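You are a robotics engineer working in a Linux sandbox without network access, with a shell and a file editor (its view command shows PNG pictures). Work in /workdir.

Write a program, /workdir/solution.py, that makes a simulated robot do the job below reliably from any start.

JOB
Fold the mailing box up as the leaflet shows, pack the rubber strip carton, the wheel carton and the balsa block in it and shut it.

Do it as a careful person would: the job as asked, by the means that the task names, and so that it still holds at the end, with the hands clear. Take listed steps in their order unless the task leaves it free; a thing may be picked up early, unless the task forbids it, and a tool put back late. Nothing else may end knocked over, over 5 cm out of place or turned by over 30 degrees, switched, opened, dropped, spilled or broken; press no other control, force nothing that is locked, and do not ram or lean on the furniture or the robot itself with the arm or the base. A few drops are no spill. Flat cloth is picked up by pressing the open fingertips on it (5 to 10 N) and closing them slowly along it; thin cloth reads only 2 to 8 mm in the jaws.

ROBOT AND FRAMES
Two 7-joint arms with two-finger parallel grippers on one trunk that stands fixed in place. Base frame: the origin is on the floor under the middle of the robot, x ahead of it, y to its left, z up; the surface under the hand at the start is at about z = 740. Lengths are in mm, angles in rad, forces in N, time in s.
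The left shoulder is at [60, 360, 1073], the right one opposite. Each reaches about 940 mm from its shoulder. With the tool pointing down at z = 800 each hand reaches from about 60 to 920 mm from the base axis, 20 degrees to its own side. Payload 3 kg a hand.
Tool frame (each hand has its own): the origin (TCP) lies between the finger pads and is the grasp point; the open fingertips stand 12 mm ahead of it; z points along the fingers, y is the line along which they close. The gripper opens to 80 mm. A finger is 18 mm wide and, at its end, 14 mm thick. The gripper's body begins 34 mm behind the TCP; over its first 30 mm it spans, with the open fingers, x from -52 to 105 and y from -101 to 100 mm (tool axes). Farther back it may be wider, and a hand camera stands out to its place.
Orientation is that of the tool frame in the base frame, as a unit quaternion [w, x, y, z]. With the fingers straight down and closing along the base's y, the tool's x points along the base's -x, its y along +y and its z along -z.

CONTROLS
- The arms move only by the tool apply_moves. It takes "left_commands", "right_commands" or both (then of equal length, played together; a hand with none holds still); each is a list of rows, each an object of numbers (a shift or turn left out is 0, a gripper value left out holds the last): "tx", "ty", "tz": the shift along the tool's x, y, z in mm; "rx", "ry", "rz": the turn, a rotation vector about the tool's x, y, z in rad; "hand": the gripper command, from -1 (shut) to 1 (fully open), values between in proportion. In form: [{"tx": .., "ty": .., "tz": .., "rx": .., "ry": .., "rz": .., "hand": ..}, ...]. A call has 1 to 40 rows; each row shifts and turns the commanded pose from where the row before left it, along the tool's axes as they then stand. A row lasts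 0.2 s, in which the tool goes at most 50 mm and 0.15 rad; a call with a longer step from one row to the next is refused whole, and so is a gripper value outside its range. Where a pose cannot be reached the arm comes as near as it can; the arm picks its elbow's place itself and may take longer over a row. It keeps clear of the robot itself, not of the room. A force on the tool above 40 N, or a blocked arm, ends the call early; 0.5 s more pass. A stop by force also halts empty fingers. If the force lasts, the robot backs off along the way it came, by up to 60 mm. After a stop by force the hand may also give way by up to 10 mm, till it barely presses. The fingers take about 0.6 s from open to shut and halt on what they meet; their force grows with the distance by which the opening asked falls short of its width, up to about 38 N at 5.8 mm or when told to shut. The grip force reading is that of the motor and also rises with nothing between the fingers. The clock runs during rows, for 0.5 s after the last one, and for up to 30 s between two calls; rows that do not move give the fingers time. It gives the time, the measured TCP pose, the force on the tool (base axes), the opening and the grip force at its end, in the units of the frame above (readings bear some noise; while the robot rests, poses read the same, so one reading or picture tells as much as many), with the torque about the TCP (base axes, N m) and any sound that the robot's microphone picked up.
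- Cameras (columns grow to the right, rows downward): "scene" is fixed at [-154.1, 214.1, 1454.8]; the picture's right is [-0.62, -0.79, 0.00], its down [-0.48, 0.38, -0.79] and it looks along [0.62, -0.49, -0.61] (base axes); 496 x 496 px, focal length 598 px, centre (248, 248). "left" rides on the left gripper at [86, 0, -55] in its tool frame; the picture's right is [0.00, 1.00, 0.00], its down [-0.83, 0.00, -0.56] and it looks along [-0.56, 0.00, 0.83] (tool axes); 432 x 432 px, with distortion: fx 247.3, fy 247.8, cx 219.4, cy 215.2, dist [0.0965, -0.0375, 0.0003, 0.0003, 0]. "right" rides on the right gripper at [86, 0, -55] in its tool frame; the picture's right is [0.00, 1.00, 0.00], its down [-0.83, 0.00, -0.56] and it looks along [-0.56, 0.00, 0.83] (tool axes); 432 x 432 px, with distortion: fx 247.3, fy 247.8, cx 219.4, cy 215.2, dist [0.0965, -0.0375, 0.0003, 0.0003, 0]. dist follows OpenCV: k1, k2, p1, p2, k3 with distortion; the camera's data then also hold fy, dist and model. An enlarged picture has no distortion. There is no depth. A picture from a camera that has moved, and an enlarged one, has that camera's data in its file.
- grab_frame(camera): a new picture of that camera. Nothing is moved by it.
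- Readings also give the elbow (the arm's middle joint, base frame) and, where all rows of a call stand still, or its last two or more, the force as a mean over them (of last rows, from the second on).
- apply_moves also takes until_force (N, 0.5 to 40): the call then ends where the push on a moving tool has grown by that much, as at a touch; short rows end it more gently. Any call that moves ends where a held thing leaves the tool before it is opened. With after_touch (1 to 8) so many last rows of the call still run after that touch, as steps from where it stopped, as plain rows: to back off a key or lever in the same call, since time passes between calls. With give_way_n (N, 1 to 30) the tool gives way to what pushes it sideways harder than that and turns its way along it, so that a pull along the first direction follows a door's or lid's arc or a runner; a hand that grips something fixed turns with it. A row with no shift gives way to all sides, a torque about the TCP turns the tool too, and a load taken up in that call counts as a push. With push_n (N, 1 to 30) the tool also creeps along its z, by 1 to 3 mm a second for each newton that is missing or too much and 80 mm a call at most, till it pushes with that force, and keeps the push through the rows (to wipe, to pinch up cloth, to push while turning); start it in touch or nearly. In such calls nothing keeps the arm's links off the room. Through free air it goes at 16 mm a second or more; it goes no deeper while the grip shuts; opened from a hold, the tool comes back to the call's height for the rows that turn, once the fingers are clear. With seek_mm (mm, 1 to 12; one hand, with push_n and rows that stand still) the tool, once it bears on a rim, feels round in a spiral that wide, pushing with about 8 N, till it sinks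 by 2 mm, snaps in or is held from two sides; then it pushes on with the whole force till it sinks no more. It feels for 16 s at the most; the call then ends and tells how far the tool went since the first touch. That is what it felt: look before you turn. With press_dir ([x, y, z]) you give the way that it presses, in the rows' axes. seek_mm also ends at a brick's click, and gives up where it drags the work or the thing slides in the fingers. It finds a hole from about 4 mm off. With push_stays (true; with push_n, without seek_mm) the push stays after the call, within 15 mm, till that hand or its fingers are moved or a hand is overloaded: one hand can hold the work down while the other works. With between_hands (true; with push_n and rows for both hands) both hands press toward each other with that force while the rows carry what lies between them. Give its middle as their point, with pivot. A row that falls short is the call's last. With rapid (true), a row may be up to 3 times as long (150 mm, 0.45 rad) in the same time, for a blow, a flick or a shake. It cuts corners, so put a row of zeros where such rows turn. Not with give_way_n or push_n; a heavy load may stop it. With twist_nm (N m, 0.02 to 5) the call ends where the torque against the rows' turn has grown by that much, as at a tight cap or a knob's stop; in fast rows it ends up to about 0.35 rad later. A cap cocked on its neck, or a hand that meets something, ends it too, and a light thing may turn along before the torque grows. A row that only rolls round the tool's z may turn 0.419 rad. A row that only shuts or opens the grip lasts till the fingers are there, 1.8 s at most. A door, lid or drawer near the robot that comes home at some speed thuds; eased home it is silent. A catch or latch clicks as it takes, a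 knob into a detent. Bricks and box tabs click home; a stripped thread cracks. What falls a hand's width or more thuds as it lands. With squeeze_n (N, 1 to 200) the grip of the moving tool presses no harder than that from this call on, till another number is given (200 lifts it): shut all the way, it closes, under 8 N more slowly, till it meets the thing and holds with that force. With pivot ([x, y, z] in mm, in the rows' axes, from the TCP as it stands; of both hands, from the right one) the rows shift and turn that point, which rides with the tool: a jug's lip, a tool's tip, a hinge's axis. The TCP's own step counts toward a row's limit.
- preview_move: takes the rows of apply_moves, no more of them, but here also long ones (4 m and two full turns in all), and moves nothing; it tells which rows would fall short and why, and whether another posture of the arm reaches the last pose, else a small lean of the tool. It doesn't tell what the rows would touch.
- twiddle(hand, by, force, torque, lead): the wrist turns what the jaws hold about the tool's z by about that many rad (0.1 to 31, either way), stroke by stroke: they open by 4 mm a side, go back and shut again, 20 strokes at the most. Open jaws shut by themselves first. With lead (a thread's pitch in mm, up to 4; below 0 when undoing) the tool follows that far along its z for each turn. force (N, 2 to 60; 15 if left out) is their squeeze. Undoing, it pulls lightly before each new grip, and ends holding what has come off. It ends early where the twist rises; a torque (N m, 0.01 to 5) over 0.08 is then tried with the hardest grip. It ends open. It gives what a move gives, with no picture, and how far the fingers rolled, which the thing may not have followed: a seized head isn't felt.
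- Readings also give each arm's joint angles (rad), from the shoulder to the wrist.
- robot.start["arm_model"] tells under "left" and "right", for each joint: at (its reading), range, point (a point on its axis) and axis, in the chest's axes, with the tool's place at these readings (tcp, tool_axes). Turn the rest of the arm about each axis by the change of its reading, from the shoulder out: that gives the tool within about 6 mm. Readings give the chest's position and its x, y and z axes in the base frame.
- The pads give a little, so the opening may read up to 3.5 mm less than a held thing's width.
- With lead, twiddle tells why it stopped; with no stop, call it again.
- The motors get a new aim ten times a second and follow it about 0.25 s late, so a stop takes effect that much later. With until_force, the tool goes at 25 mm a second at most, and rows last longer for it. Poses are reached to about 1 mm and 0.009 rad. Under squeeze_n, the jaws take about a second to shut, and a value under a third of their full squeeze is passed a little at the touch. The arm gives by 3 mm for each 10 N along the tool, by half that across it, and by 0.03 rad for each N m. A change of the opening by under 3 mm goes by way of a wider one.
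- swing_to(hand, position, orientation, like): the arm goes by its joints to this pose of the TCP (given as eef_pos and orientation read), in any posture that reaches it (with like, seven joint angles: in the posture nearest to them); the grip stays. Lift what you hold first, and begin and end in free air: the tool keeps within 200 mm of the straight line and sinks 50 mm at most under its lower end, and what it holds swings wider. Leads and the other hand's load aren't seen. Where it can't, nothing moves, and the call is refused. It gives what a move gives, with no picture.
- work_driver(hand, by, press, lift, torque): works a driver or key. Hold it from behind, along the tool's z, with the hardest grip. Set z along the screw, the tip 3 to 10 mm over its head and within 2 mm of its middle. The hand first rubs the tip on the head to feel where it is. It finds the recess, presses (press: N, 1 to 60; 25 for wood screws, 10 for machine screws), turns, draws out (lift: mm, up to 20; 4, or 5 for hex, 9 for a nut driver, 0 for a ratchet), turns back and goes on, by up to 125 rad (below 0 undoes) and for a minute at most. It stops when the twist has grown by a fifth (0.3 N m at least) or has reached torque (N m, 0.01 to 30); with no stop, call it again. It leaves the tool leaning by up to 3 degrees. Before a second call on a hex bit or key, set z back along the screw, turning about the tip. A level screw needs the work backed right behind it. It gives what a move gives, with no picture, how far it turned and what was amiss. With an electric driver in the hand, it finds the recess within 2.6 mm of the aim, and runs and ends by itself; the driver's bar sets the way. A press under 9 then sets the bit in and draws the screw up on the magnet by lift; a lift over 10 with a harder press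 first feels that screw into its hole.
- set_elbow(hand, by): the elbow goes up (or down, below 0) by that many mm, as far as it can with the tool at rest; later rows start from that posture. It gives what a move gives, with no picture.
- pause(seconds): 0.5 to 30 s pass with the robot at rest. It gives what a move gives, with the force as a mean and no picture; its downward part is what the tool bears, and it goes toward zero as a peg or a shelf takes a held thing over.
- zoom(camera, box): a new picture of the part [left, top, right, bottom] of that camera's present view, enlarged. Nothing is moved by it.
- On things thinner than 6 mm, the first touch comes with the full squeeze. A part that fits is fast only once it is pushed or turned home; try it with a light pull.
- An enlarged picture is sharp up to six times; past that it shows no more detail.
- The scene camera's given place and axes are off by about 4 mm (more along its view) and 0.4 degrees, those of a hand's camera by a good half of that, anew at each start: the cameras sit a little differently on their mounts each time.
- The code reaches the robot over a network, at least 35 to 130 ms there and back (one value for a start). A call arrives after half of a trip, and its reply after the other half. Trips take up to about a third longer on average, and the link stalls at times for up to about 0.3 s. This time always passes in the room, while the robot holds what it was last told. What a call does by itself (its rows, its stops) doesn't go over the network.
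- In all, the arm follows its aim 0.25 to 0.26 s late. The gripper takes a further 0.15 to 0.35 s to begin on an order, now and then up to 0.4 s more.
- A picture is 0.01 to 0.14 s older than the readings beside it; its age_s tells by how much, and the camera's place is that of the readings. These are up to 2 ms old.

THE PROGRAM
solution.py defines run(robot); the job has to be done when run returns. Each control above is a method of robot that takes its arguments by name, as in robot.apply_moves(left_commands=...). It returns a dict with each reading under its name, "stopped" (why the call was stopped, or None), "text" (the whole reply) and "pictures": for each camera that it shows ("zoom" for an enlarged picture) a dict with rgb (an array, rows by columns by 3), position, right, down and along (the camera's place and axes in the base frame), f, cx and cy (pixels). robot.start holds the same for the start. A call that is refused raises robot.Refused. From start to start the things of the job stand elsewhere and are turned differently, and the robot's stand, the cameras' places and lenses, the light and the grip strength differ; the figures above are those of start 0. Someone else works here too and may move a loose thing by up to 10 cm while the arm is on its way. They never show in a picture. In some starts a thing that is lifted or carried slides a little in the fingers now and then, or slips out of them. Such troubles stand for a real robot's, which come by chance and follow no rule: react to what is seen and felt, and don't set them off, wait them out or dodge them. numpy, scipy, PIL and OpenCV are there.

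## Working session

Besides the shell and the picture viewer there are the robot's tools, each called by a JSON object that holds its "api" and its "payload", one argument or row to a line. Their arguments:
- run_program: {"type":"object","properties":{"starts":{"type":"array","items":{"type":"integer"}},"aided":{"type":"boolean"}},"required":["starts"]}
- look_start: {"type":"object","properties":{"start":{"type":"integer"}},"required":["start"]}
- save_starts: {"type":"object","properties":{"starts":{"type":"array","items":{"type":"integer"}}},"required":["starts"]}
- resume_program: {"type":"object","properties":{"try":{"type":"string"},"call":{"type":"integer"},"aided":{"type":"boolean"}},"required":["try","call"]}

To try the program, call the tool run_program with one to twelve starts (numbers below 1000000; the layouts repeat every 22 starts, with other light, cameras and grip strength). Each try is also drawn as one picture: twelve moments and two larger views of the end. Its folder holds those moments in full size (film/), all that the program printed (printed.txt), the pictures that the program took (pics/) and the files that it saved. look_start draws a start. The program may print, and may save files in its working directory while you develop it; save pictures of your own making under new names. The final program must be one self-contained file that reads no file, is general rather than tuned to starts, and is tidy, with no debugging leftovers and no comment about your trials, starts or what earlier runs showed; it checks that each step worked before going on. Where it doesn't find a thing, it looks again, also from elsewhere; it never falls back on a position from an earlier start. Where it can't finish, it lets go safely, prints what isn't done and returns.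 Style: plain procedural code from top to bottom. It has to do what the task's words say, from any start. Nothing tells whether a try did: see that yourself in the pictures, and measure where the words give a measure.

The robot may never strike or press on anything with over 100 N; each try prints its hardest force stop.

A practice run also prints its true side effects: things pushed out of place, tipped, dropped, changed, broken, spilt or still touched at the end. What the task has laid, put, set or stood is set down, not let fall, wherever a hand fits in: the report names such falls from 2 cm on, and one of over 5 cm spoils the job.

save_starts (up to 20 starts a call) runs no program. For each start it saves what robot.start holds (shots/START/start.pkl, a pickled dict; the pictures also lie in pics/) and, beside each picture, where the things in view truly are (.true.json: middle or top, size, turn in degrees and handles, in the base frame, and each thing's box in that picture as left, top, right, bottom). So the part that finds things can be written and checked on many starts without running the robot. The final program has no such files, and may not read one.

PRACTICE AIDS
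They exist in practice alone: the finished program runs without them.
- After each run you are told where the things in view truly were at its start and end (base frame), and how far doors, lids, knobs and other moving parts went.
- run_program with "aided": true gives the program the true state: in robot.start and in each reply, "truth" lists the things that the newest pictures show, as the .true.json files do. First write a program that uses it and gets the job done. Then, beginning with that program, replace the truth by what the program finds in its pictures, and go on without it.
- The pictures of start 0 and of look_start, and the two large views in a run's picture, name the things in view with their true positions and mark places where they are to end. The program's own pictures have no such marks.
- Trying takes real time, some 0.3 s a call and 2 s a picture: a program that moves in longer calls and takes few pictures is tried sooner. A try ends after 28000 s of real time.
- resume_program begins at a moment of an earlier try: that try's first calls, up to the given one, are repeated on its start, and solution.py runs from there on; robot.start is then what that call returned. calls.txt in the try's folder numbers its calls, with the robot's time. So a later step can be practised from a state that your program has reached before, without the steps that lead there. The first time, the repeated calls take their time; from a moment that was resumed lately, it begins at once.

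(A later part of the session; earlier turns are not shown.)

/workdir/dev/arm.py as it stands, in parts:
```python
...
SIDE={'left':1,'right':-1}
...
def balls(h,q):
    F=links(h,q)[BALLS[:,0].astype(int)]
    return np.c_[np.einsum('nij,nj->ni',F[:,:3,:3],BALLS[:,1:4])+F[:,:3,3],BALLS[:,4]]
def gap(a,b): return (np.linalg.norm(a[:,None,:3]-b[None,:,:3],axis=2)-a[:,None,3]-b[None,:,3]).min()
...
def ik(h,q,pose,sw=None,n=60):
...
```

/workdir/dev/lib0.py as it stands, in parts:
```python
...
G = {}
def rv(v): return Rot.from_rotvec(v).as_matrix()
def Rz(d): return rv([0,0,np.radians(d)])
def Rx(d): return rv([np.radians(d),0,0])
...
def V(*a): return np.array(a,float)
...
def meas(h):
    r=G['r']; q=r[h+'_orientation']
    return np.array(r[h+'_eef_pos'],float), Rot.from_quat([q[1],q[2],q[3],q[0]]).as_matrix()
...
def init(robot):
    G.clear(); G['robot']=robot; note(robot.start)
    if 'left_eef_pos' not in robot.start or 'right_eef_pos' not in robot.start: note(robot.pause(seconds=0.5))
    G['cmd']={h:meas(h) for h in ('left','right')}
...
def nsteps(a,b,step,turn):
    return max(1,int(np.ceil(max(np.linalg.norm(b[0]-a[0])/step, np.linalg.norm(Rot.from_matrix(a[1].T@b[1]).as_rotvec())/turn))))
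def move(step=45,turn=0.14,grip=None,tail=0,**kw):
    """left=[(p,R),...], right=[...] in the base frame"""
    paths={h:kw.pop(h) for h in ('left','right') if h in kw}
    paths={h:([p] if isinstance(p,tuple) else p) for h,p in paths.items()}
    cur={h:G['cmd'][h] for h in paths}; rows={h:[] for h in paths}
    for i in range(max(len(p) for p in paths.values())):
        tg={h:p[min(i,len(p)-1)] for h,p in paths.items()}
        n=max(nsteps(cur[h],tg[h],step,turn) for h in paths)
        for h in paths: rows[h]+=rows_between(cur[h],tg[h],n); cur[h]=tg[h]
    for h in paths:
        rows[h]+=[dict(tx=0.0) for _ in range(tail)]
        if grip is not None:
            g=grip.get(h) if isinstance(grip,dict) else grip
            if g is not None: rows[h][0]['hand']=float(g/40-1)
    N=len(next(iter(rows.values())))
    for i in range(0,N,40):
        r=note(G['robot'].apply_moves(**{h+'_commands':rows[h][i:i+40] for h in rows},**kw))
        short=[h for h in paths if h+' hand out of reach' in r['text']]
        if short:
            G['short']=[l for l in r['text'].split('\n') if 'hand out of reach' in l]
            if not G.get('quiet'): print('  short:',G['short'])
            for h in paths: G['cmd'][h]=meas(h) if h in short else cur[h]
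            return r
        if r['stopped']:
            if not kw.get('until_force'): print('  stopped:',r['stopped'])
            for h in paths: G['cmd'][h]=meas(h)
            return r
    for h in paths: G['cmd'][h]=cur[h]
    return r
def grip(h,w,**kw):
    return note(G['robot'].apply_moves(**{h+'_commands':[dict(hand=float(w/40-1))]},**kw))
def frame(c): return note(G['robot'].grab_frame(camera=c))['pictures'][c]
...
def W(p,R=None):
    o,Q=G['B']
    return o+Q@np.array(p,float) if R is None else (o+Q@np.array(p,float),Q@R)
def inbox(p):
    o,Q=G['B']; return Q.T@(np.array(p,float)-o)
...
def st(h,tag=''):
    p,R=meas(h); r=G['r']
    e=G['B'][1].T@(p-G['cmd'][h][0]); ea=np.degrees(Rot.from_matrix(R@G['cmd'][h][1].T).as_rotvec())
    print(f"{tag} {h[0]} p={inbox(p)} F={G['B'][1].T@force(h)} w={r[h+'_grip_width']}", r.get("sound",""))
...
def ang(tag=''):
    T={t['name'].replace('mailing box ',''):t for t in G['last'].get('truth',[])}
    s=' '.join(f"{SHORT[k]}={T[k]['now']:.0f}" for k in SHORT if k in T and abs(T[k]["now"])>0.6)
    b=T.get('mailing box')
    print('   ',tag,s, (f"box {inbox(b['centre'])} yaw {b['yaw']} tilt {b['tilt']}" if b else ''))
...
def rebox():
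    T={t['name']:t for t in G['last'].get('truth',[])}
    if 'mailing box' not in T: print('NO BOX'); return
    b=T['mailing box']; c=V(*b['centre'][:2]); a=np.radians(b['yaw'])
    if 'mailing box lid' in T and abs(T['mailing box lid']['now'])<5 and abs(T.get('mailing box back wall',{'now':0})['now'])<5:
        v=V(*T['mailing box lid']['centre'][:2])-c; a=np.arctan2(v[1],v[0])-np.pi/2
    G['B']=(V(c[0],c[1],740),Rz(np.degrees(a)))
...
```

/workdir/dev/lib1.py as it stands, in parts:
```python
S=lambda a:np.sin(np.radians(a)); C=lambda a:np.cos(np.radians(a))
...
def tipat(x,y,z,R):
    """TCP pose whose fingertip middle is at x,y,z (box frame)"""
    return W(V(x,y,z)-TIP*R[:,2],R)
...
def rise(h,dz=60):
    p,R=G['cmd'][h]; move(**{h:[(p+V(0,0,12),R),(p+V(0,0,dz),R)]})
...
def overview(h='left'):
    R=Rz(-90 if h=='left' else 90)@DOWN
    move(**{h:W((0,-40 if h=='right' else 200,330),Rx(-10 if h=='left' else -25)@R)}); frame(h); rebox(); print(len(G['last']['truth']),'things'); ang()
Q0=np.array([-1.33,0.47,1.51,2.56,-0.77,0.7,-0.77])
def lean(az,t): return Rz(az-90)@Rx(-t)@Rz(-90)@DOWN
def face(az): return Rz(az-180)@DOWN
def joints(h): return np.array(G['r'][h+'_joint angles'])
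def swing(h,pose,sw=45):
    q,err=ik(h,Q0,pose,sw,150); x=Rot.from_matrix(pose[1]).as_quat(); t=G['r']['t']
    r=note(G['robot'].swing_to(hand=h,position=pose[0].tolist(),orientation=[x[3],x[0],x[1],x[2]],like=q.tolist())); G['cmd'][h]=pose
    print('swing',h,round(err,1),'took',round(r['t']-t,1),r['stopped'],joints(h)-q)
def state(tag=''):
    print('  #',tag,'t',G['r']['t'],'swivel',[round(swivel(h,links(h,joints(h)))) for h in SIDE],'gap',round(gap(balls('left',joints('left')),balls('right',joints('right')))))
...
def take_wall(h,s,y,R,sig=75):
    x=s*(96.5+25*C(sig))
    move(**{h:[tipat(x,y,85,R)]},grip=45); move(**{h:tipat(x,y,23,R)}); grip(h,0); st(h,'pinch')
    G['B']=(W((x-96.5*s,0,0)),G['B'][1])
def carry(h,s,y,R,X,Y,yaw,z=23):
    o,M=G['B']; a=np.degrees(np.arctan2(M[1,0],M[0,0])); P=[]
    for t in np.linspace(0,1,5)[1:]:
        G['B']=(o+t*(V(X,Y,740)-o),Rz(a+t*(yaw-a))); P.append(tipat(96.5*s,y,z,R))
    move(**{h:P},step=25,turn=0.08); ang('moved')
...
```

```bash
cd /workdir; ls runs/024_start9 runs/024_start9/film runs/023_start9; cat runs/024_start9/printed.txt; cat dev/mont.py; cat shots/9/pics/*scene.true.json | head -c 6000
```

```text
runs/023_start9:
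calls.txt
film
film.png
pics
printed.txt
solution.py

runs/024_start9:
calls.txt
film
film.png
pics
printed.txt
solution.py

runs/024_start9/film:
00_0s.png
01_12s.png
02_29s.png
03_40s.png
04_53s.png
05_67s.png
06_85s.png
07_100s.png
08_115s.png
09_129s.png
10_152s.png
11_161s.png
pinch l p=[-105.8   32.8   35.2] F=[ 0.7 -0.5  1.9] w=2.8 
     LS=90 RS=75 LFE=80 LBE=81 RBE=80 box [-2.5 -0.3  1. ] yaw -2.0 tilt 0
    moved LS=90 RS=75 LFE=80 LBE=81 RBE=80 box [-2.  0.  2.] yaw 0.0 tilt 0
down l p=[-98.   32.9  35.1] F=[-3.9  1.1 25. ] w=2.8 
     LS=90 RS=75 LFE=80 LBE=81 RBE=80 box [-2.  0.  1.] yaw 0.0 tilt 0
edge r p=[ -48.1 -186.    12.4] F=[ -0.1 -11.5   4.9] w=0.0 
edge off by 1.0
up r p=[ -48.5 -168.7   59.6] F=[ 1.3 -7.2  2.1] w=0.0 
     LS=90 LFE=80 RFE=81 LBE=81 RBE=80 FW=14 WT=19 IW=14 box [-1.  1.  1.] yaw 0.0 tilt 0
 l p=[-97.7  33.9  34.5] F=[-4.6  6.2 21.5] w=2.8 
    rest LS=90 LFE=80 RFE=81 LBE=81 RBE=80 WT=3 IW=-1 box [-1.  1.  1.] yaw 0.0 tilt 0
  stopped: stopped in row 5 (right hand): the force on the tool passed its limit at 40 N (the readings are from after the stop); the commanded pose is now the measured one
edge r p=[ -47.9 -187.7   12.6] F=[ 0.3 -0.2  1.6] w=13.6 
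50 r p=[ -50.1 -146.7   76.2] F=[ 0.9 -3.6  0.3] w=0.0 
     LS=89 LFE=81 RFE=81 LBE=81 RBE=80 FW=20 WT=39 IW=14 box [-1.  2.  1.] yaw 0.0 tilt 0
90 r p=[-10.8 -88.2  96.6] F=[-4.6 -4.   3.8] w=0.8 
     LS=89 RS=75 LFE=86 RFE=80 LBE=81 RBE=80 FW=51 WT=47 IW=12 box [ 6. 20.  2.] yaw 10.0 tilt 0
-55 r p=[  4.7 -63.8  94.1] F=[-0.6  0.4 -0.6] w=0.1 
     LS=90 RS=75 LFE=83 RFE=80 LBE=81 RBE=79 FW=24 WT=20 IW=-1 box [0. 1. 1.] yaw 0.0 tilt 0
  #  t 145.3 swivel [15, 35] gap 46
-12 r p=[ 24.  -47.3  70.5] F=[ 0.1  0.4 -0.4] w=0.1 
     LS=90 RS=75 LFE=83 RFE=80 LBE=81 RBE=79 FW=24 WT=20 IW=-1 box [0. 1. 2.] yaw 0.0 tilt 0
  #  t 146.7 swivel [15, 36] gap 32
28 r p=[ 23.8 -42.9  49.4] F=[-0.2 -0.2  0.7] w=0.1 
     LS=90 RS=75 LFE=83 RFE=80 LBE=81 RBE=79 FW=24 WT=20 IW=-1 box [-1.  1.  2.] yaw 0.0 tilt 0
  #  t 147.9 swivel [15, 36] gap 25
60 r p=[ 25.1 -49.1  33.8] F=[-0.6 -0.3 -0.2] w=0.1 
     LS=90 RS=75 LFE=83 RFE=80 LBE=81 RBE=79 FW=24 WT=20 IW=-1 box [-1.  1.  2.] yaw 0.0 tilt 0
  #  t 148.8 swivel [15, 36] gap 29
90 r p=[ 24.  -64.6  28.3] F=[-0.3 -0.2  0.4] w=0.1 
     LS=90 RS=75 LFE=83 RFE=80 LBE=81 RBE=79 FW=24 WT=20 IW=-1 box [-1.  1.  1.] yaw 0.0 tilt 0
  #  t 149.8 swivel [15, 36] gap 41
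5 r p=[ 24.8 -67.8  28.3] F=[ 0.3 -0.8  0. ] w=0.1 
     LS=90 RS=75 LFE=83 RFE=80 LBE=81 RBE=79 FW=24 WT=20 IW=-1 box [-1.  1.  2.] yaw 0.0 tilt 0
8 r p=[ 25.1 -70.8  28.2] F=[-0.1 -0.4  0.1] w=0.1 
     LS=90 RS=75 LFE=83 RFE=80 LBE=81 RBE=79 FW=24 WT=20 IW=-1 box [-1.  1.  2.] yaw 0.0 tilt 0
    rest LS=90 RS=75 LFE=83 RFE=80 LBE=81 RBE=79 FW=24 WT=20 IW=-1 box [0. 1. 1.] yaw 0.0 tilt 0
    free LS=77 RS=75 LFE=80 RFE=80 LBE=81 RBE=79 FW=24 WT=20 IW=-1 box [-1.  1.  2.] yaw 0.0 tilt 0
16 things
     LS=77 RS=75 LFE=80 RFE=80 LBE=81 RBE=79 FW=24 WT=20 IW=-1 box [0. 0. 2.] yaw 0.0 tilt 0
import sys, glob, numpy as np
from PIL import Image, ImageDraw
def montage(files,out,cols=3,size=496):
    ims=[]
    for f in files:
        im=Image.open(f).convert('RGB').resize((size,size),Image.LANCZOS); ImageDraw.Draw(im).text((3,3),f.split('/')[-1][:-4],fill=(255,255,0)); ims.append(np.array(im))
    cols=min(cols,len(ims))
    while len(ims)%cols: ims.append(np.zeros_like(ims[0]))
    Image.fromarray(np.vstack([np.hstack(ims[i:i+cols]) for i in range(0,len(ims),cols)])).save(out)
if __name__=='__main__':
    run=sys.argv[1]
    d=sorted(glob.glob('/workdir/runs/*'))[-1] if run=='l' else glob.glob(f'/workdir/runs/{int(run):03d}_*')[0]
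    cols=int(sys.argv[2]); size=int(sys.argv[3])
    files=[f for f in sorted(glob.glob(d+'/pics/*.png')) if not f.split('/')[-1].startswith('000')]
    if len(sys.argv)>4: files=eval('files'+sys.argv[4]) if sys.argv[4][0]=='[' else [files[int(i)] for i in sys.argv[4].split(',')]
    print(d,len(files)); montage(files,'/tmp/a.png',cols,size)
{"time_s": 0.0, "things": [{"name": "mailing box", "centre": [555.0, 170.0, 741.0], "size": [193.0, 158.0, 3.0], "yaw": -6.0, "tilt": 0, "foot_top_z": [740.0, 743.0], "box": [137, 251, 262, 337]}, {"name": "rubber strip carton", "centre": [435.0, -98.0, 754.0], "size": [70.0, 45.0, 28.0], "yaw": -69.0, "tilt": 0, "foot_top_z": [740.0, 768.0], "box": [283, 201, 306, 230]}, {"name": "mailing box inside", "top": [555.0, 172.0, 743.0], "size": [166.0, 121.0], "yaw": -6.0}, {"name": "wheel carton", "centre": [573.0, -171.0, 753.0], "size": [55.0, 45.0, 26.0], "yaw": 136.0, "tilt": 0, "foot_top_z": [740.0, 766.0], "box": [234, 174, 260, 199]}, {"name": "balsa block", "centre": [555.0, -82.0, 752.0], "size": [75.0, 35.0, 25.0], "yaw": 163.0, "tilt": 0, "foot_top_z": [740.0, 765.0], "box": [225, 196, 260, 224]}, {"name": "mailing box back wall", "centre": [565.0, 271.0, 741.0], "moves": "turns", "axis": [1.0, -0.1, 0.0], "pivot": [562.0, 249.0, 741.0], "now": -0.0, "shut_open": [90.0, 0.0], "box": [123, 302, 227, 356]}, {"name": "mailing box lid", "centre": [574.0, 367.0, 741.0], "moves": "turns", "axis": [1.0, -0.1, 0.0], "pivot": [567.0, 294.0, 741.0], "now": 0.0, "shut_open": [90.0, 0.0], "box": [74, 320, 214, 429]}, {"name": "mailing box right back ear", "centre": [683.0, 259.0, 741.0], "handles": [[681.0, 278.0, 741.0]], "moves": "turns", "axis": [1.0, -0.1, 0.0], "pivot": [681.0, 233.0, 741.0], "now": 0.0, "shut_open": [90.0, 0.0], "box":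 [108, 294, 137, 321]}, {"name": "mailing box right lid wing", "centre": [683.0, 359.0, 741.0], "handles": [[696.0, 368.0, 741.0]], "moves": "turns", "axis": [-0.1, -1.0, 0.0], "pivot": [666.0, 358.0, 741.0], "now": 0.0, "shut_open": [90.0, 0.0], "box": [65, 322, 124, 381]}, {"name": "mailing box left back ear", "centre": [446.0, 283.0, 741.0], "handles": [[457.0, 301.0, 741.0]], "moves": "turns", "axis": [1.0, -0.1, 0.0], "pivot": [443.0, 257.0, 741.0], "now": 0.0, "shut_open": [90.0, 0.0], "box": [217, 336, 249, 364]}, {"name": "mailing box left lid wing", "centre": [466.0, 381.0, 741.0], "handles": [[455.0, 392.0, 741.0]], "moves": "turns", "axis": [0.1, 1.0, 0.0], "pivot": [483.0, 377.0, 741.0], "now": 0.0, "shut_open": [90.0, 0.0], "box": [173, 358, 221, 426]}, {"name": "polishing cloth", "centre": [443.0, -361.0, 754.0], "corners": [[332.0, -288.0, 755.0], [353.0, -390.0, 744.0], [566.0, -416.0, 756.0], [502.0, -273.0, 741.0]], "top_z": 784.0, "own_corners": [[332.0, -288.0, 755.0], [358.0, -375.0, 741.0], [558.0, -382.0, 741.0], [502.0, -273.0, 741.0]], "lies_open": 0.38, "box": [273, 136, 354, 180]}, {"name": "mailing box lid flap", "centre": [583.0, 459.0, 741.0], "handles": [[585.0, 470.0, 741.0]], "moves": "turns", "axis": [1.0, -0.1, 0.0], "pivot": [582.0, 441.0, 741.0], "now": 0.0, "shut_open": [90.0, 0.0], "box": [68, 385, 167, 445]}, {"name": "mailing box right side", "centre": [673.0, 158.0, 741.0], "moves": "turns", "axis": [-0.1, -1.0, 0.0], "pivot": [651.0, 160.0, 741.0], "now": 0.0, "shut_open": [90.0, 0.0], "box": [119, 246, 178, 301]}, {"name": "mailing box left side", "centre": [436.0, 182.0, 741.0], "moves": "turns", "axis": [0.1, 1.0, 0.0], "pivot": [458.0, 180.0, 741.0], "now": 0.0, "shut_open": [90.0, 0.0], "box": [228, 279, 282, 344]}, {"name":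 "box leaflet", "centre": [827.0, 112.0, 873.0], "size": [420.0, 193.0, 265.0], "yaw": -97.0, "tilt": 0, "foot_top_z": [740.0, 1005.0], "box": [0, 106, 183, 326]}]}
```

View /workdir/start0/pics/000_scene.png

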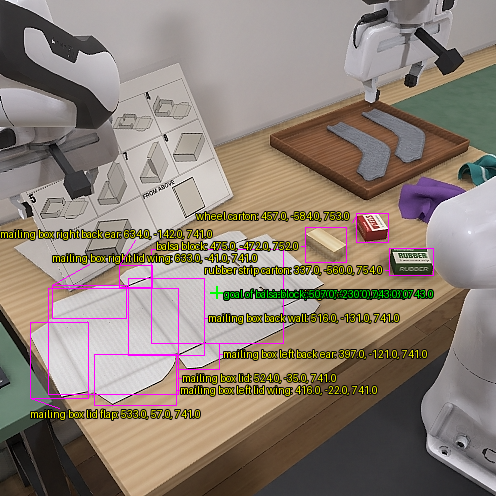

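View /workdir/runs/024_start9/film.png

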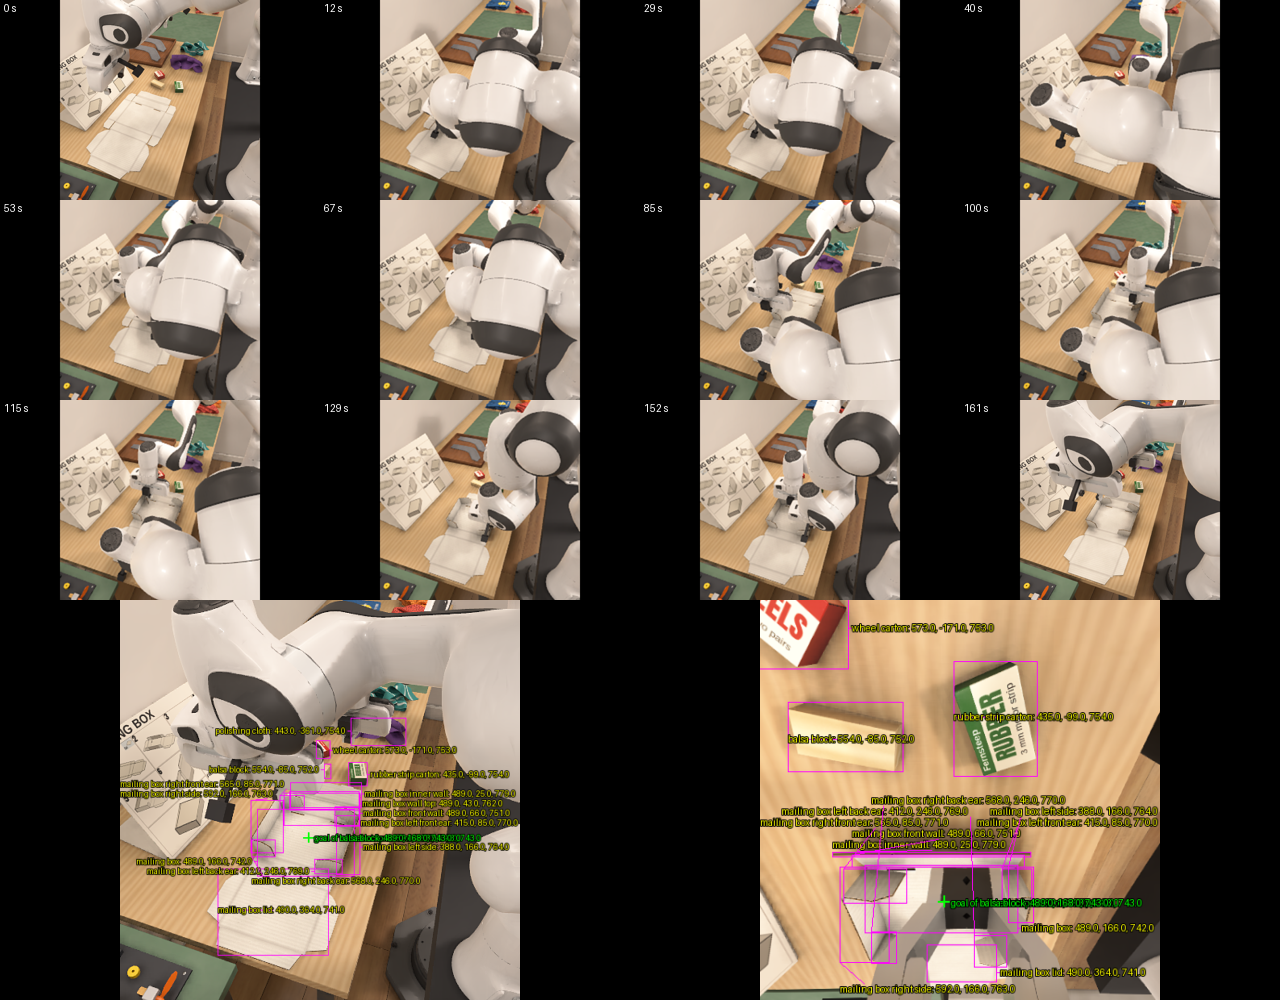

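```bash
cd /workdir/dev; python - <<'E'
import re
s=open('lib0.py').read()
s=s.replace("""    cur={h:G['cmd'][h] for h in paths}; rows={h:[] for h in paths}
""","""    cur={h:G['cmd'][h] for h in paths}; rows={h:[] for h in paths}
    guard(paths)
""")
open('lib0.py','w').write(s)
s=open('lib1.py').read()
s+='''
def between(a,b,t): return a[0]+t*(b[0]-a[0]), a[1]@rv(t*Rot.from_matrix(a[1].T@b[1]).as_rotvec())
def guard(paths):
    q={h:joints(h) for h in SIDE}; cur=dict(G['cmd']); low=999
    for i in range(max(len(p) for p in paths.values())):
        tg={h:p[min(i,len(p)-1)] for h,p in paths.items()}
        n=max(nsteps(cur[h],tg[h],25,0.15) for h in paths)
        for k in range(1,n+1):
            for h in paths: q[h]=ik(h,q[h],between(cur[h],tg[h],k/n))[0]
            low=min(low,gap(balls('left',q['left']),balls('right',q['right'])))
        cur.update(tg)
    if low<25: print('  gap',round(low))
    if low<G.get('mingap',8): raise RuntimeError('hands too close')
def chain(fw,wt,iw,r):
    """point r along the inner wall: (outward of the front crease, height)"""
    return V(0,1.5)+45*V(C(fw),S(fw))+6.7*V(C(fw+wt),S(fw+wt))+r*V(C(fw+wt+iw),S(fw+wt+iw))
def jaw(x,u,z,w,t=0,corner=1,cam=180):
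    """closing along the box's y, leaning outward by t; the inner finger's corner (1 far, 0 gap side) at u outward of the front crease"""
    R=Rx(t)@face(cam); d=Rx(t)@V(0,1,0); p=V(x,-79-u,z)-d*(w/2+13.3*corner)
    return tipat(*p,R)
'''
open('lib1.py','w').write(s)
E
cat > /tmp/chk.py <<'E'
exec(open('/workdir/dev/lib0.py').read()); exec(open('/workdir/dev/arm.py').read()); exec(open('/workdir/dev/lib1.py').read())
G['B']=(V(490,165,740),Rz(0))
for y,l in ((30,15),(45,15),(45,25),(55,20)):
  ql=ik('left',Q0,tipat(-96.5,y,20,lean(90,l)),45,150)
  for cam in (180,0):
    out=[]
    for x in (-30,0,30):
      for pose in (jaw(x,-38,50,40,0,1,cam),jaw(x,-38,50,40,15,1,cam),jaw(x,-8,15,10,0,0,cam)):
        qr=ik('right',Q0,pose,45,150); out.append(round(gap(balls('left',ql[0]),balls('right',qr[0]))) if qr[1]<1 else None)
    print(y,l,cam,out, round(ql[1],1), np.round(qr[0],2).tolist())
E
python /tmp/chk.py
```

```text
30 15 180 [1, 22, -4, 1, 22, -4, 17, 34, 13] 0.2 [-0.03, 1.08, 0.91, 1.74, -1.08, 0.91, 1.37]
30 15 0 [1, 22, -4, 1, 22, -4, 17, 34, 13] 0.2 [-0.03, 1.08, 0.91, 1.74, -1.08, 0.91, -1.78]
45 15 180 [15, 36, 10, 15, 36, 10, 28, 46, 24] 0.2 [-0.03, 1.08, 0.91, 1.74, -1.08, 0.91, 1.37]
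45 15 0 [15, 36, 10, 15, 36, 10, 28, 46, 24] 0.2 [-0.03, 1.08, 0.91, 1.74, -1.08, 0.91, -1.78]
45 25 180 [29, 47, 21, 29, 51, 21, 40, 60, 33] 0.1 [-0.03, 1.08, 0.91, 1.74, -1.08, 0.91, 1.37]
45 25 0 [29, 47, 21, 29, 51, 21, 40, 59, 33] 0.1 [-0.03, 1.08, 0.91, 1.74, -1.08, 0.91, -1.78]
55 20 180 [31, 49, 26, 32, 54, 26, 42, 62, 37] 0.1 [-0.03, 1.08, 0.91, 1.74, -1.08, 0.91, 1.37]
55 20 0 [31, 49, 26, 32, 53, 26, 42, 62, 37] 0.1 [-0.03, 1.08, 0.91, 1.74, -1.08, 0.91, -1.78]
```

```bash
cd /workdir/dev; cat > e12.py <<'E'
def run(robot):
    init(robot); frame('left'); rebox()
    RH=lean(90,25); h='right'; X=-5
    swing('left',tipat(-103,45,110,RH))
    take_wall('left',-1,45,RH); ang()
    carry('left',-1,45,RH,490,165,0)
    move(left=tipat(-96.5,45,16.5,RH),step=2.5); st('left','down'); ang(); state()
    L=95; P=lambda u,z,w=0,t=0,c=1: jaw(X,u,z,w,t,c)
    move(**{h:[P(L+8,70),P(L+8,4)]},grip=0)
    move(**{h:[P(L+7,-1),P(L-4,-1)]},step=2); st(h,'edge')
    e=-inbox(meas(h)[0])[1]-79-13.3-L; print('edge off by',e); r=L+e-51.7
    A=[(0,0,0),(2,1,1),(5,2,1),(9,3,2),(16,5,4),(28,9,7),(42,13,10),(54,16,12)]
    E=[chain(*a,r) for a in A]; pen=[4,4,4,3.5,3,2.5,2,2]
    move(**{h:[P(p[0]-k,p[1]-2.5) for p,k in list(zip(E,pen))[:6]]},step=7); st(h,'up'); ang(); st('left')
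    move(**{h:[P(p[0]-k,p[1]-2.5) for p,k in list(zip(E,pen))[6:]]},step=12); st(h,'up'); ang(); st('left')
    move(**{h:[P(E[6][0],E[6][1]-4),P(E[5][0],E[5][1]-5),P(L+4,E[4][1]),P(L+4,12)]},step=15); ang('rest')
    move(**{h:[P(p[0]-2,p[1]-20) for p in E[4:]]},step=10); st(h,'2nd'); ang()
    p=E[-1]; grip(h,40); st(h,'open'); ang()
    for a in ((80,22,14),(90,25,16),(90,36,24),(90,48,34),(90,58,40)):
        p=chain(*a,30); move(**{h:P(p[0]-2,p[1],40,10)},step=8); st(h,a); ang()
    state()
    for z in (36,28,20):
        move(**{h:P(-28,z,40,5,0)},step=6); st(h,z); ang()
    for w in (30,20,10):
        move(**{h:P(3-w,18,w,0,0)},grip=w,step=3,tail=3); st(h,w); ang()
    grip(h,0); st(h,'shut'); ang(); print(G['last']['text'][:900]); state()
    grip(h,30); move(**{h:P(-20,100,30,0,0)}); ang('rest')
    move(right=W((-30,-230,150),face(180))); grip('left',45); rise('left',100); ang('free'); overview()
E
./mk lib0.py arm.py lib1.py e12.py
```

```text
(no output)
```

{"api": "resume_program", "payload": {
  "try": "023_start9",
  "call": 58,
  "aided": true
}}

```text
start 9: the program ran to its end; ended at 170 s after 33 calls; force stops 1, the hardest at 40 N; side effects: none; picture: runs/025_start9/film.png
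truly, at the start (base frame, mm): mailing box middle [555.0, 170.0, 741.0], turned -6.0 degrees; rubber strip carton middle [435.0, -98.0, 754.0], turned -69.0 degrees; mailing box inside top [555.0, 172.0, 743.0], turned -6.0 degrees; wheel carton middle [573.0, -171.0, 753.0], turned 136.0 degrees; balsa block middle [555.0, -82.0, 752.0], turned 163.0 degrees; mailing box back wall middle [565.0, 271.0, 741.0], turned to -0.0 degrees (shut 90.0, open 0.0); mailing box lid middle [574.0, 367.0, 741.0], turned to 0.0 degrees (shut 90.0, open 0.0); mailing box right back ear middle [683.0, 259.0, 741.0], turned to 0.0 degrees (shut 90.0, open 0.0); mailing box right lid wing middle [683.0, 359.0, 741.0], turned to 0.0 degrees (shut 90.0, open 0.0); mailing box left back ear middle [446.0, 283.0, 741.0], turned to 0.0 degrees (shut 90.0, open 0.0); mailing box left lid wing middle [466.0, 381.0, 741.0], turned to 0.0 degrees (shut 90.0, open 0.0); polishing cloth middle [443.0, -361.0, 754.0], its own corners [[332.0, -288.0, 755.0], [358.0, -375.0, 741.0], [558.0, -382.0, 741.0], [502.0, -273.0, 741.0]], 38% lying open; mailing box lid flap middle [583.0, 459.0, 741.0], turned to 0.0 degrees (shut 90.0, open 0.0); mailing box right side middle [673.0, 158.0, 741.0], turned to 0.0 degrees (shut 90.0, open 0.0); mailing box left side middle [436.0, 182.0, 741.0], turned to 0.0 degrees (shut 90.0, open 0.0); box leaflet middle [827.0, 112.0, 873.0], turned -97.0 degrees
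truly, at the end (base frame, mm): mailing box middle [490.0, 164.0, 742.0], turned 0.0 degrees; rubber strip carton middle [435.0, -99.0, 754.0], turned -69.0 degrees; mailing box inside top [490.0, 166.0, 743.0], turned 0.0 degrees; wheel carton middle [573.0, -171.0, 753.0], turned 136.0 degrees; balsa block middle [554.0, -86.0, 752.0], turned 169.0 degrees; mailing box inner wall middle [489.0, 11.0, 743.0], turned to -0.0 degrees (shut 90.0, open 0.0); mailing box wall top middle [489.0, 36.0, 742.0], turned to -0.0 degrees (shut 90.0, open 0.0); mailing box left front ear middle [415.0, 84.0, 770.0], turned to 80.1 degrees (shut 90.0, open 0.0); mailing box front wall middle [489.0, 62.0, 742.0], turned to 0.9 degrees (shut 90.0, open 0.0); mailing box right front ear middle [565.0, 83.0, 771.0], turned to 80.6 degrees (shut 90.0, open 0.0); mailing box left side middle [388.0, 164.0, 764.0], turned to 76.9 degrees (shut 90.0, open 0.0); mailing box right side middle [592.0, 164.0, 763.0], turned to 74.6 degrees (shut 90.0, open 0.0); polishing cloth middle [443.0, -361.0, 754.0], its own corners [[332.0, -288.0, 755.0], [358.0, -375.0, 741.0], [558.0, -382.0, 741.0], [502.0, -273.0, 741.0]], 38% lying open; mailing box lid middle [490.0, 362.0, 741.0], turned to 0.0 degrees (shut 90.0, open 0.0); mailing box left back ear middle [413.0, 244.0, 769.0], turned to 81.2 degrees (shut 90.0, open 0.0); mailing box right back ear middle [568.0, 244.0, 770.0], turned to 79.8 degrees (shut 90.0, open 0.0)
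truly, parts that move: mailing box back wall turns from 90 (shut) to 0 (open) degrees: -0 at the start, -0 to 0.2 on the way, -0 at the end; mailing box lid turns from 90 (shut) to 0 (open) degrees: 0 at the start, -0.1 to 0 on the way, 0 at the end; mailing box right back ear turns from 90 (shut) to 0 (open) degrees: 0 at the start, 0 to 80 on the way, 79.8 at the end; mailing box right lid wing turns from 90 (shut) to 0 (open) degrees: 0 at the start, 0 to 0 on the way, 0 at the end; mailing box left back ear turns from 90 (shut) to 0 (open) degrees: 0 at the start, 0 to 81.3 on the way, 81.2 at the end; mailing box left lid wing turns from 90 (shut) to 0 (open) degrees: 0 at the start, 0 to 0.2 on the way, 0.2 at the end; mailing box lid flap turns from 90 (shut) to 0 (open) degrees: 0 at the start, 0 to 0 on the way, 0 at the end; mailing box right side turns from 90 (shut) to 0 (open) degrees: 0 at the start, 0 to 74.6 on the way, 74.6 at the end
1  61.6] F=[-0.3  0.6 -0.4] w=39.8 
     LS=90 RS=75 LFE=80 RFE=81 LBE=81 RBE=80 FW=1 box [ 0. -1.  2.] yaw 0.0 tilt 0
(90, 58, 40) r p=[ -6.2 -76.6  52.7] F=[-0.5  0.4  0.4] w=39.8 
     LS=90 RS=75 LFE=80 RFE=81 LBE=81 RBE=80 FW=1 box [ 0. -1.  1.] yaw 0.0 tilt 0
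  #  t 151.8 swivel [34, 24] gap 39
36 r p=[ -5.9 -72.8  45.9] F=[-0.9 -0.5 -0.4] w=39.8 
     LS=90 RS=75 LFE=80 RFE=81 LBE=81 RBE=80 FW=1 box [ 0. -1.  2.] yaw 0.0 tilt 0
  gap 24
28 r p=[ -6.2 -71.9  38.3] F=[-0.1 -0.1 -1.1] w=39.8 
     LS=90 RS=75 LFE=80 RFE=81 LBE=81 RBE=80 FW=1 box [ 0. -1.  1.] yaw 0.0 tilt 0
  gap 21
20 r p=[ -5.7 -71.8  30.2] F=[-0.1 -1.  -0.4] w=39.8 
     LS=90 RS=75 LFE=80 RFE=81 LBE=81 RBE=80 FW=1 box [ 0. -1.  1.] yaw 0.0 tilt 0
  gap 11
30 r p=[ -5.9 -67.2  30.9] F=[ 0.1 -0.2 -0.2] w=29.7 
     LS=90 RS=75 LFE=80 RFE=81 LBE=81 RBE=80 FW=1 box [ 0. -1.  1.] yaw 0.0 tilt 0
  gap 16
20 r p=[ -6.4 -71.   30.7] F=[ 0.7  0.2 -0.1] w=19.7 
     LS=90 RS=75 LFE=80 RFE=81 LBE=81 RBE=80 FW=1 box [ 0. -1.  1.] yaw 0.0 tilt 0
  gap 21
10 r p=[ -5.6 -76.6  30.7] F=[-0.2  0.3  0.1] w=10.0 
     LS=90 RS=75 LFE=80 RFE=81 LBE=81 RBE=80 FW=1 box [ 0. -1.  1.] yaw 0.0 tilt 0
shut r p=[ -5.6 -76.6  30.7] F=[-1.1  0.9 -0.2] w=0.0 
     LS=90 RS=75 LFE=80 RFE=81 LBE=81 RBE=80 FW=1 box [ 0. -1.  1.] yaw 0.0 tilt 0
t: 160.3
left_eef_pos: [393.0, 214.4, 772.7]
left_orientation: [0.156, 0.692, 0.688, -0.152]
left_ft_force: [0.1, 0.5, 0.9]
left_mean force: [-0.34, 0.05, 0.45]
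left_ft_torque: [0.0, -0.03, 0.0]
left_grip_width: 3.1
left_grasp_force: 23.0
left_joint angles: [-1.002, 0.75, 0.822, 2.691, -1.349, 0.105, -0.522]
left_elbow: [249.1, 542.8, 1266.2]
right_eef_pos: [484.4, 88.4, 770.7]
right_orientation: [0.001, 0.001, 1.0, 0.001]
right_ft_force: [-1.1, 0.9, -0.2]
right_mean force: [0.08, -0.26, 0.06]
right_ft_torque: [-0.01, 0.01, 0.0]
right_grip_width: 0.0
right_grasp_force: 18.2
right_joint angles: [0.276, 0.789, 0.541, 1.892, -0.656, 0.641, 1.23]
right_elbow: [312.4, -243.9, 1243.6]
right joints allow a turn about the tool's z of: [1.92, -5.061]
chest position: [-0.1, -0.0, 1073.0]
chest axes: [[1.0, 0.0, 0.0], [0.0, 1.0, 0.0], [0.0, 0.0, 1.0]]
stops so far: 1, the hardest at 40 N
  #  t 160.3 swivel [34, 22] gap 20
  gap 23
    rest LS=90 RS=75 LFE=80 RFE=81 LBE=81 RBE=80 FW=1 box [ 0. -1.  2.] yaw 0.0 tilt 0
    free LS=77 LFE=80 RFE=81 LBE=81 RBE=80 FW=1 box [ 0. -1.  2.] yaw 0.0 tilt 0
16 things
     LS=77 RS=75 LFE=80 RFE=81 LBE=81 RBE=80 FW=1 box [0. 0. 2.] yaw 0.0 tilt 0
```

```bash
cd /workdir; head -32 runs/025_start9/printed.txt
```

```text
swing left 0.2 took 2.1 None [ 0. -0.  0.  0.  0. -0. -0.]
pinch l p=[-104.4   49.9   32.8] F=[-0.   0.5  0.6] w=3.1 
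     LS=90 RS=75 LFE=80 LBE=81 RBE=80 box [-1.5 -0.3  2. ] yaw -2.0 tilt 0
    moved LS=90 RS=75 LFE=80 LBE=81 RBE=80 box [-1.  0.  2.] yaw 0.0 tilt 0
down l p=[-97.1  49.6  32.6] F=[-1.9  1.5 21.8] w=3.1 
     LS=90 RS=75 LFE=80 LBE=81 RBE=80 box [-1. -1.  1.] yaw 0.0 tilt 0
  #  t 130.0 swivel [34, 21] gap 232
  stopped: stopped in row 6 (right hand): the force on the tool passed its limit at 40 N (the readings are from after the stop); the commanded pose is now the measured one
edge r p=[  -3.2 -194.4   12.2] F=[-0.6 -3.6  3.5] w=13.0 
edge off by 7.1000000000000085
up r p=[  -5.2 -170.3   71.5] F=[ 0.6  0.3 -0.1] w=0.0 
     LS=90 LFE=80 RFE=81 LBE=81 RBE=80 FW=1 box [ 0. -1.  2.] yaw 0.0 tilt 0
 l p=[-96.9  49.5  32.7] F=[-0.2 -1.  -0.9] w=3.1 
up r p=[  -5.1 -125.3  103.3] F=[ 0.3 -0.2  0.7] w=0.0 
     LS=90 LFE=80 RFE=81 LBE=81 RBE=80 FW=1 box [ 0. -1.  1.] yaw 0.0 tilt 0
 l p=[-96.9  49.5  32.7] F=[-0.4 -0.1 -0.9] w=3.1 
    rest LS=90 LFE=80 RFE=81 LBE=81 RBE=80 FW=1 box [ 0. -1.  2.] yaw 0.0 tilt 0
2nd r p=[  -5.6 -126.4   85.5] F=[0.3 0.2 0.5] w=0.0 
     LS=90 RS=75 LFE=80 RFE=81 LBE=81 RBE=80 FW=1 box [ 0. -1.  2.] yaw 0.0 tilt 0
open r p=[  -5.6 -126.5   85.6] F=[-0.8 -0.5 -0.1] w=39.8 
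     LS=90 RS=75 LFE=80 RFE=81 LBE=81 RBE=80 FW=1 box [ 0. -1.  1.] yaw 0.0 tilt 0
(80, 22, 14) r p=[  -5.8 -104.2   85.5] F=[-0.5  0.4  1.2] w=39.8 
     LS=90 RS=75 LFE=80 RFE=81 LBE=81 RBE=80 FW=1 box [ 0. -1.  2.] yaw 0.0 tilt 0
(90, 25, 16) r p=[ -6.4 -89.7  81. ] F=[-0.6 -0.1 -0.1] w=39.8 
     LS=90 RS=75 LFE=80 RFE=81 LBE=81 RBE=80 FW=1 box [ 0. -1.  2.] yaw 0.0 tilt 0
(90, 36, 24) r p=[ -5.7 -81.5  73.1] F=[ 0.  -0.4  0.1] w=39.8 
     LS=90 RS=75 LFE=80 RFE=81 LBE=81 RBE=80 FW=1 box [ 0. -1.  1.] yaw 0.0 tilt 0
(90, 48, 34) r p=[ -5.3 -76.1  61.6] F=[-0.3  0.6 -0.4] w=39.8 
     LS=90 RS=75 LFE=80 RFE=81 LBE=81 RBE=80 FW=1 box [ 0. -1.  2.] yaw 0.0 tilt 0
(90, 58, 40) r p=[ -6.2 -76.6  52.7] F=[-0.5  0.4  0.4] w=39.8 
     LS=90 RS=75 LFE=80 RFE=81 LBE=81 RBE=80 FW=1 box [ 0. -1.  1.] yaw 0.0 tilt 0
  #  t 151.8 swivel [34, 24] gap 39
```

```bash
cd /workdir; sed -n 55,72p runs/025_start9/calls.txt | cut -c1-400; ls runs/025_start9/film
```

```text
55 118.0 s apply_moves
56 119.7 s apply_moves
57 121.4 s apply_moves
58 121.5 s grab_frame
59 121.5 s grab_frame
60 123.6 s swing_to
61 124.8 s apply_moves
62 125.9 s apply_moves
63 127.5 s apply_moves
64 128.8 s apply_moves
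65 130.0 s apply_moves
66 133.2 s apply_moves
67 134.8 s apply_moves
68 137.8 s apply_moves
69 140.3 s apply_moves
70 142.7 s apply_moves
71 145.4 s apply_moves
72 146.6 s apply_moves
00_121s.png
01_129s.png
02_129s.png
03_138s.png
04_138s.png
05_145s.png
06_145s.png
07_154s.png
08_154s.png
09_162s.png
10_162s.png
11_170s.png
```

```bash
cd /workdir/dev; cat > e13.py <<'E'
def run(robot):
    init(robot); G['B']=(V(490,165,740),Rz(0)); h='right'; X=-5
    L=95; P=lambda u,z,w=0,t=0,c=1: jaw(X,u,z,w,t,c)
    st(h,'start')
    for u,z in ((103,2),(103,0.5),(103,-1),(101,-1),(99,-1),(98,-1),(97,-1),(96,-1),(95,-1),(94,-1),(93,-1),(92,-1)):
        r=move(**{h:P(u,z)},step=2.1); st(h,(u,z)); 
        if r['stopped']: print(r['text']); break
    ang(); frame('right')
E
./mk lib0.py arm.py lib1.py e13.py
```

```text
(no output)
```

{"api": "resume_program", "payload": {
  "try": "025_start9",
  "call": 66,
  "aided": true
}}

```text
start 9: the program ran to its end; ended at 138 s after 6 calls; force stops 1, the hardest at 40 N; side effects: spares pack left side is still touched; picture: runs/026_start9/film.png
truly, at the start (base frame, mm): mailing box middle [555.0, 170.0, 741.0], turned -6.0 degrees; rubber strip carton middle [435.0, -98.0, 754.0], turned -69.0 degrees; mailing box inside top [555.0, 172.0, 743.0], turned -6.0 degrees; wheel carton middle [573.0, -171.0, 753.0], turned 136.0 degrees; balsa block middle [555.0, -82.0, 752.0], turned 163.0 degrees; mailing box back wall middle [565.0, 271.0, 741.0], turned to -0.0 degrees (shut 90.0, open 0.0); mailing box lid middle [574.0, 367.0, 741.0], turned to 0.0 degrees (shut 90.0, open 0.0); mailing box right back ear middle [683.0, 259.0, 741.0], turned to 0.0 degrees (shut 90.0, open 0.0); mailing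 box right lid wing middle [683.0, 359.0, 741.0], turned to 0.0 degrees (shut 90.0, open 0.0); mailing box left back ear middle [446.0, 283.0, 741.0], turned to 0.0 degrees (shut 90.0, open 0.0); mailing box left lid wing middle [466.0, 381.0, 741.0], turned to 0.0 degrees (shut 90.0, open 0.0); polishing cloth middle [443.0, -361.0, 754.0], its own corners [[332.0, -288.0, 755.0], [358.0, -375.0, 741.0], [558.0, -382.0, 741.0], [502.0, -273.0, 741.0]], 38% lying open; mailing box lid flap middle [583.0, 459.0, 741.0], turned to 0.0 degrees (shut 90.0, open 0.0); mailing box right side middle [673.0, 158.0, 741.0], turned to 0.0 degrees (shut 90.0, open 0.0); mailing box left side middle [436.0, 182.0, 741.0], turned to 0.0 degrees (shut 90.0, open 0.0); box leaflet middle [827.0, 112.0, 873.0], turned -97.0 degrees
truly, at the end (base frame, mm): mailing box middle [490.0, 165.0, 742.0], turned 0.0 degrees; rubber strip carton middle [435.0, -99.0, 754.0], turned -69.0 degrees; mailing box inside top [490.0, 166.0, 743.0], turned 0.0 degrees; wheel carton middle [573.0, -171.0, 753.0], turned 136.0 degrees; balsa block middle [554.0, -86.0, 752.0], turned 169.0 degrees; mailing box left back ear middle [418.0, 244.0, 764.0], turned to 81.2 degrees (shut 90.0, open 0.0); mailing box inner wall middle [490.0, 12.0, 742.0], turned to -0.0 degrees (shut 90.0, open 0.0); mailing box left side middle [393.0, 164.0, 764.0], turned to 89.7 degrees (shut 90.0, open 0.0); mailing box wall top middle [490.0, 37.0, 742.0], turned to -0.0 degrees (shut 90.0, open 0.0); mailing box front wall middle [490.0, 63.0, 742.0], turned to 0.2 degrees (shut 90.0, open 0.0); mailing box back wall middle [490.0, 266.0, 742.0], turned to -0.0 degrees (shut 90.0, open 0.0); mailing box left front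 ear middle [421.0, 84.0, 764.0], turned to 80.1 degrees (shut 90.0, open 0.0); mailing box right front ear middle [565.0, 84.0, 771.0], turned to 80.7 degrees (shut 90.0, open 0.0); mailing box left lid wing middle [380.0, 366.0, 742.0], turned to 0.2 degrees (shut 90.0, open 0.0); mailing box right back ear middle [568.0, 245.0, 770.0], turned to 79.8 degrees (shut 90.0, open 0.0); mailing box lid middle [489.0, 363.0, 742.0], turned to 0.0 degrees (shut 90.0, open 0.0)
truly, parts that move: mailing box back wall turns from 90 (shut) to 0 (open) degrees: -0 at the start, -0 to 0.2 on the way, -0 at the end; mailing box lid turns from 90 (shut) to 0 (open) degrees: 0 at the start, -0.1 to 0 on the way, 0 at the end; mailing box right back ear turns from 90 (shut) to 0 (open) degrees: 0 at the start, 0 to 80 on the way, 79.8 at the end; mailing box right lid wing turns from 90 (shut) to 0 (open) degrees: 0 at the start, 0 to 0 on the way, 0 at the end; mailing box left back ear turns from 90 (shut) to 0 (open) degrees: 0 at the start, 0 to 81.3 on the way, 81.2 at the end; mailing box left lid wing turns from 90 (shut) to 0 (open) degrees: 0 at the start, 0 to 0.2 on the way, 0.2 at the end; mailing box lid flap turns from 90 (shut) to 0 (open) degrees: 0 at the start, 0 to 0 on the way, 0 at the end; mailing box right side turns from 90 (shut) to 0 (open) degrees: 0 at the start, 0 to 74.6 on the way, 74.6 at the end
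start r p=[  -3.9 -196.6   17.5] F=[-0.7 -0.3 -0.1] w=0.2 
(103, 2) r p=[  -4.9 -194.1   13.7] F=[-0.6  0.   1.7] w=0.2 
(103, 0.5) r p=[  -4.6 -195.5   12.3] F=[-0.2 -0.1 -0.1] w=0.2 
(103, -1) r p=[  -4.9 -195.    12.1] F=[-0.1 -1.   3.6] w=0.2 
(101, -1) r p=[  -5.  -193.5   12.3] F=[-1.3 -3.6  6.9] w=0.2 
  stopped: stopped in row 1 (right hand): the force on the tool passed its limit at 40 N (the readings are from after the stop); the commanded pose is now the measured one
(99, -1) r p=[  -3.4 -194.    12.4] F=[ 1.5 -3.9  1.6] w=13.1 
t: 137.4
left_eef_pos: [392.8, 215.4, 772.6]
left_orientation: [0.156, 0.691, 0.689, -0.153]
left_ft_force: [-2.1, 2.8, 0.6]
left_ft_torque: [0.26, 0.03, 0.08]
left_grip_width: 2.9
left_grasp_force: 22.6
left_joint angles: [-1.004, 0.749, 0.82, 2.691, -1.349, 0.105, -0.52]
left_elbow: [250.3, 543.6, 1267.9]
right_eef_pos: [486.6, -29.0, 752.4]
right_orientation: [0.0, -0.002, 1.0, -0.001]
right_ft_force: [1.5, -3.9, 1.6]
right_ft_torque: [-0.01, 0.04, -0.03]
right_grip_width: 13.1
right_grasp_force: 0.1
right_joint angles: [0.059, 0.689, 0.529, 2.159, -0.763, 0.485, 1.182]
right_elbow: [313.4, -300.9, 1271.3]
right joints allow a turn about the tool's z of: [2.094, -5.061]
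chest position: [-0.2, -0.0, 1073.0]
chest axes: [[1.0, 0.0, 0.0001], [0.0, 1.0, 0.0], [-0.0001, 0.0, 1.0]]
stops so far: 1, the hardest at 40 N
stopped in row 1 (right hand): the force on the tool passed its limit at 40 N (the readings are from after the stop); the commanded pose is now the measured one
     LS=90 LFE=80 RFE=81 LBE=81 RBE=80 box [0. 0. 1.] yaw 0.0 tilt 0
```

```bash
cd /workdir; ls runs/026_start9/pics; python -c "
from PIL import Image
import glob
f=sorted(glob.glob('runs/026_start9/pics/*right.png'))[-1]
Image.open(f).resize((900,900),Image.LANCZOS).save('/tmp/a.png')"; grep -h "edge" runs/02[23]*/printed.txt
```

```text
096_right.json
096_right.png
edge r p=[-154.2  -54.8   12.4] F=[-9.3 -2.8  4.1] w=0.0 
edge r p=[151.4 -55.5  15.2] F=[ 3.2 -0.7  5.2] w=0.0 
edge r p=[-154.8  -49.7   12.2] F=[-8.7 -2.   4. ] w=0.1 
edge off by -0.0 f 8.7
edge r p=[153.3 -50.8  12.4] F=[ 6.3  1.1 -0.5] w=0.1 
edge off by -1.5 f 6.3
```

View /tmp/a.png

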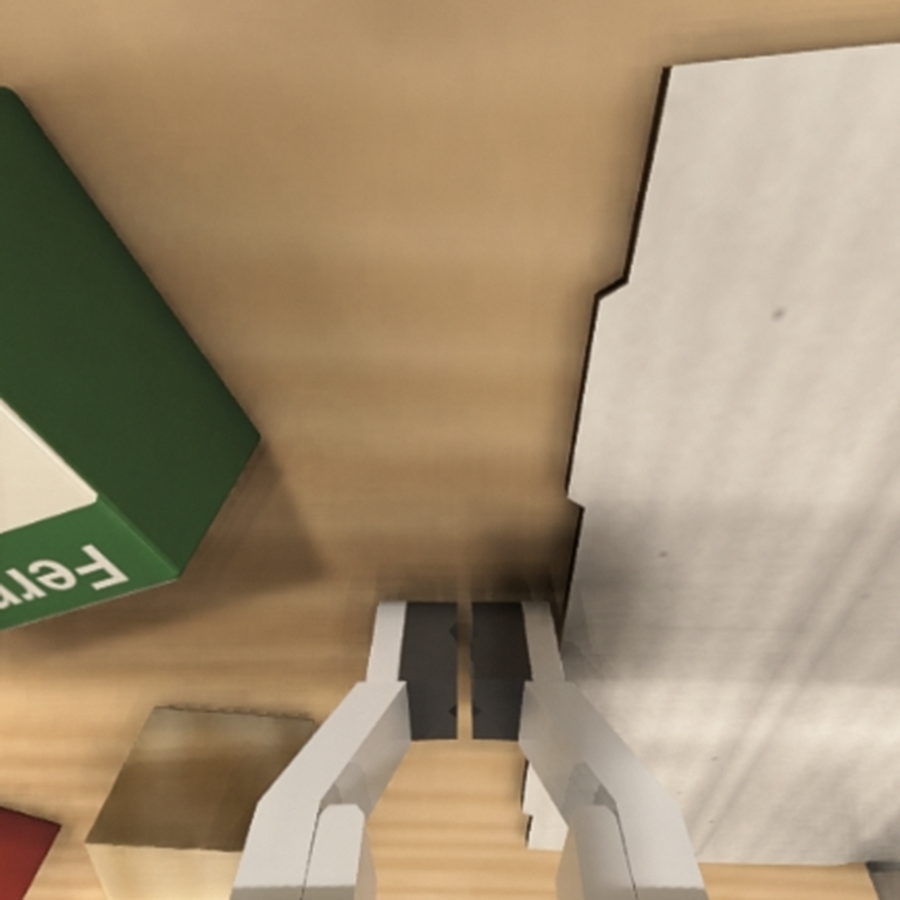

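```bash
cd /workdir/dev; cat > e13.py <<'E'
def run(robot):
    init(robot); G['B']=(V(490,165,740),Rz(0)); h='right'; X=-5
    L=95; P=lambda u,z,w=0,t=0,c=1: jaw(X,u,z,w,t,c)
    for u,z in ((103,1),(101,1),(100,1),(99,1),(98,1),(97,1),(96,1),(95,1),(94,1),(103,1),(115,2),(115,-1),(113,-1),(111,-1),(109,-1),(107,-1),(105,-1),(103,-1),(101,-1),(100,-1),(99,-1),(98,-1),(97,-1),(96,-1)):
        r=move(**{h:P(u,z)},step=2.1); st(h,(u,z)); 
        if r['stopped']: break
    ang(); frame('right')
E
./mk lib0.py arm.py lib1.py e13.py
```

```text
(no output)
```

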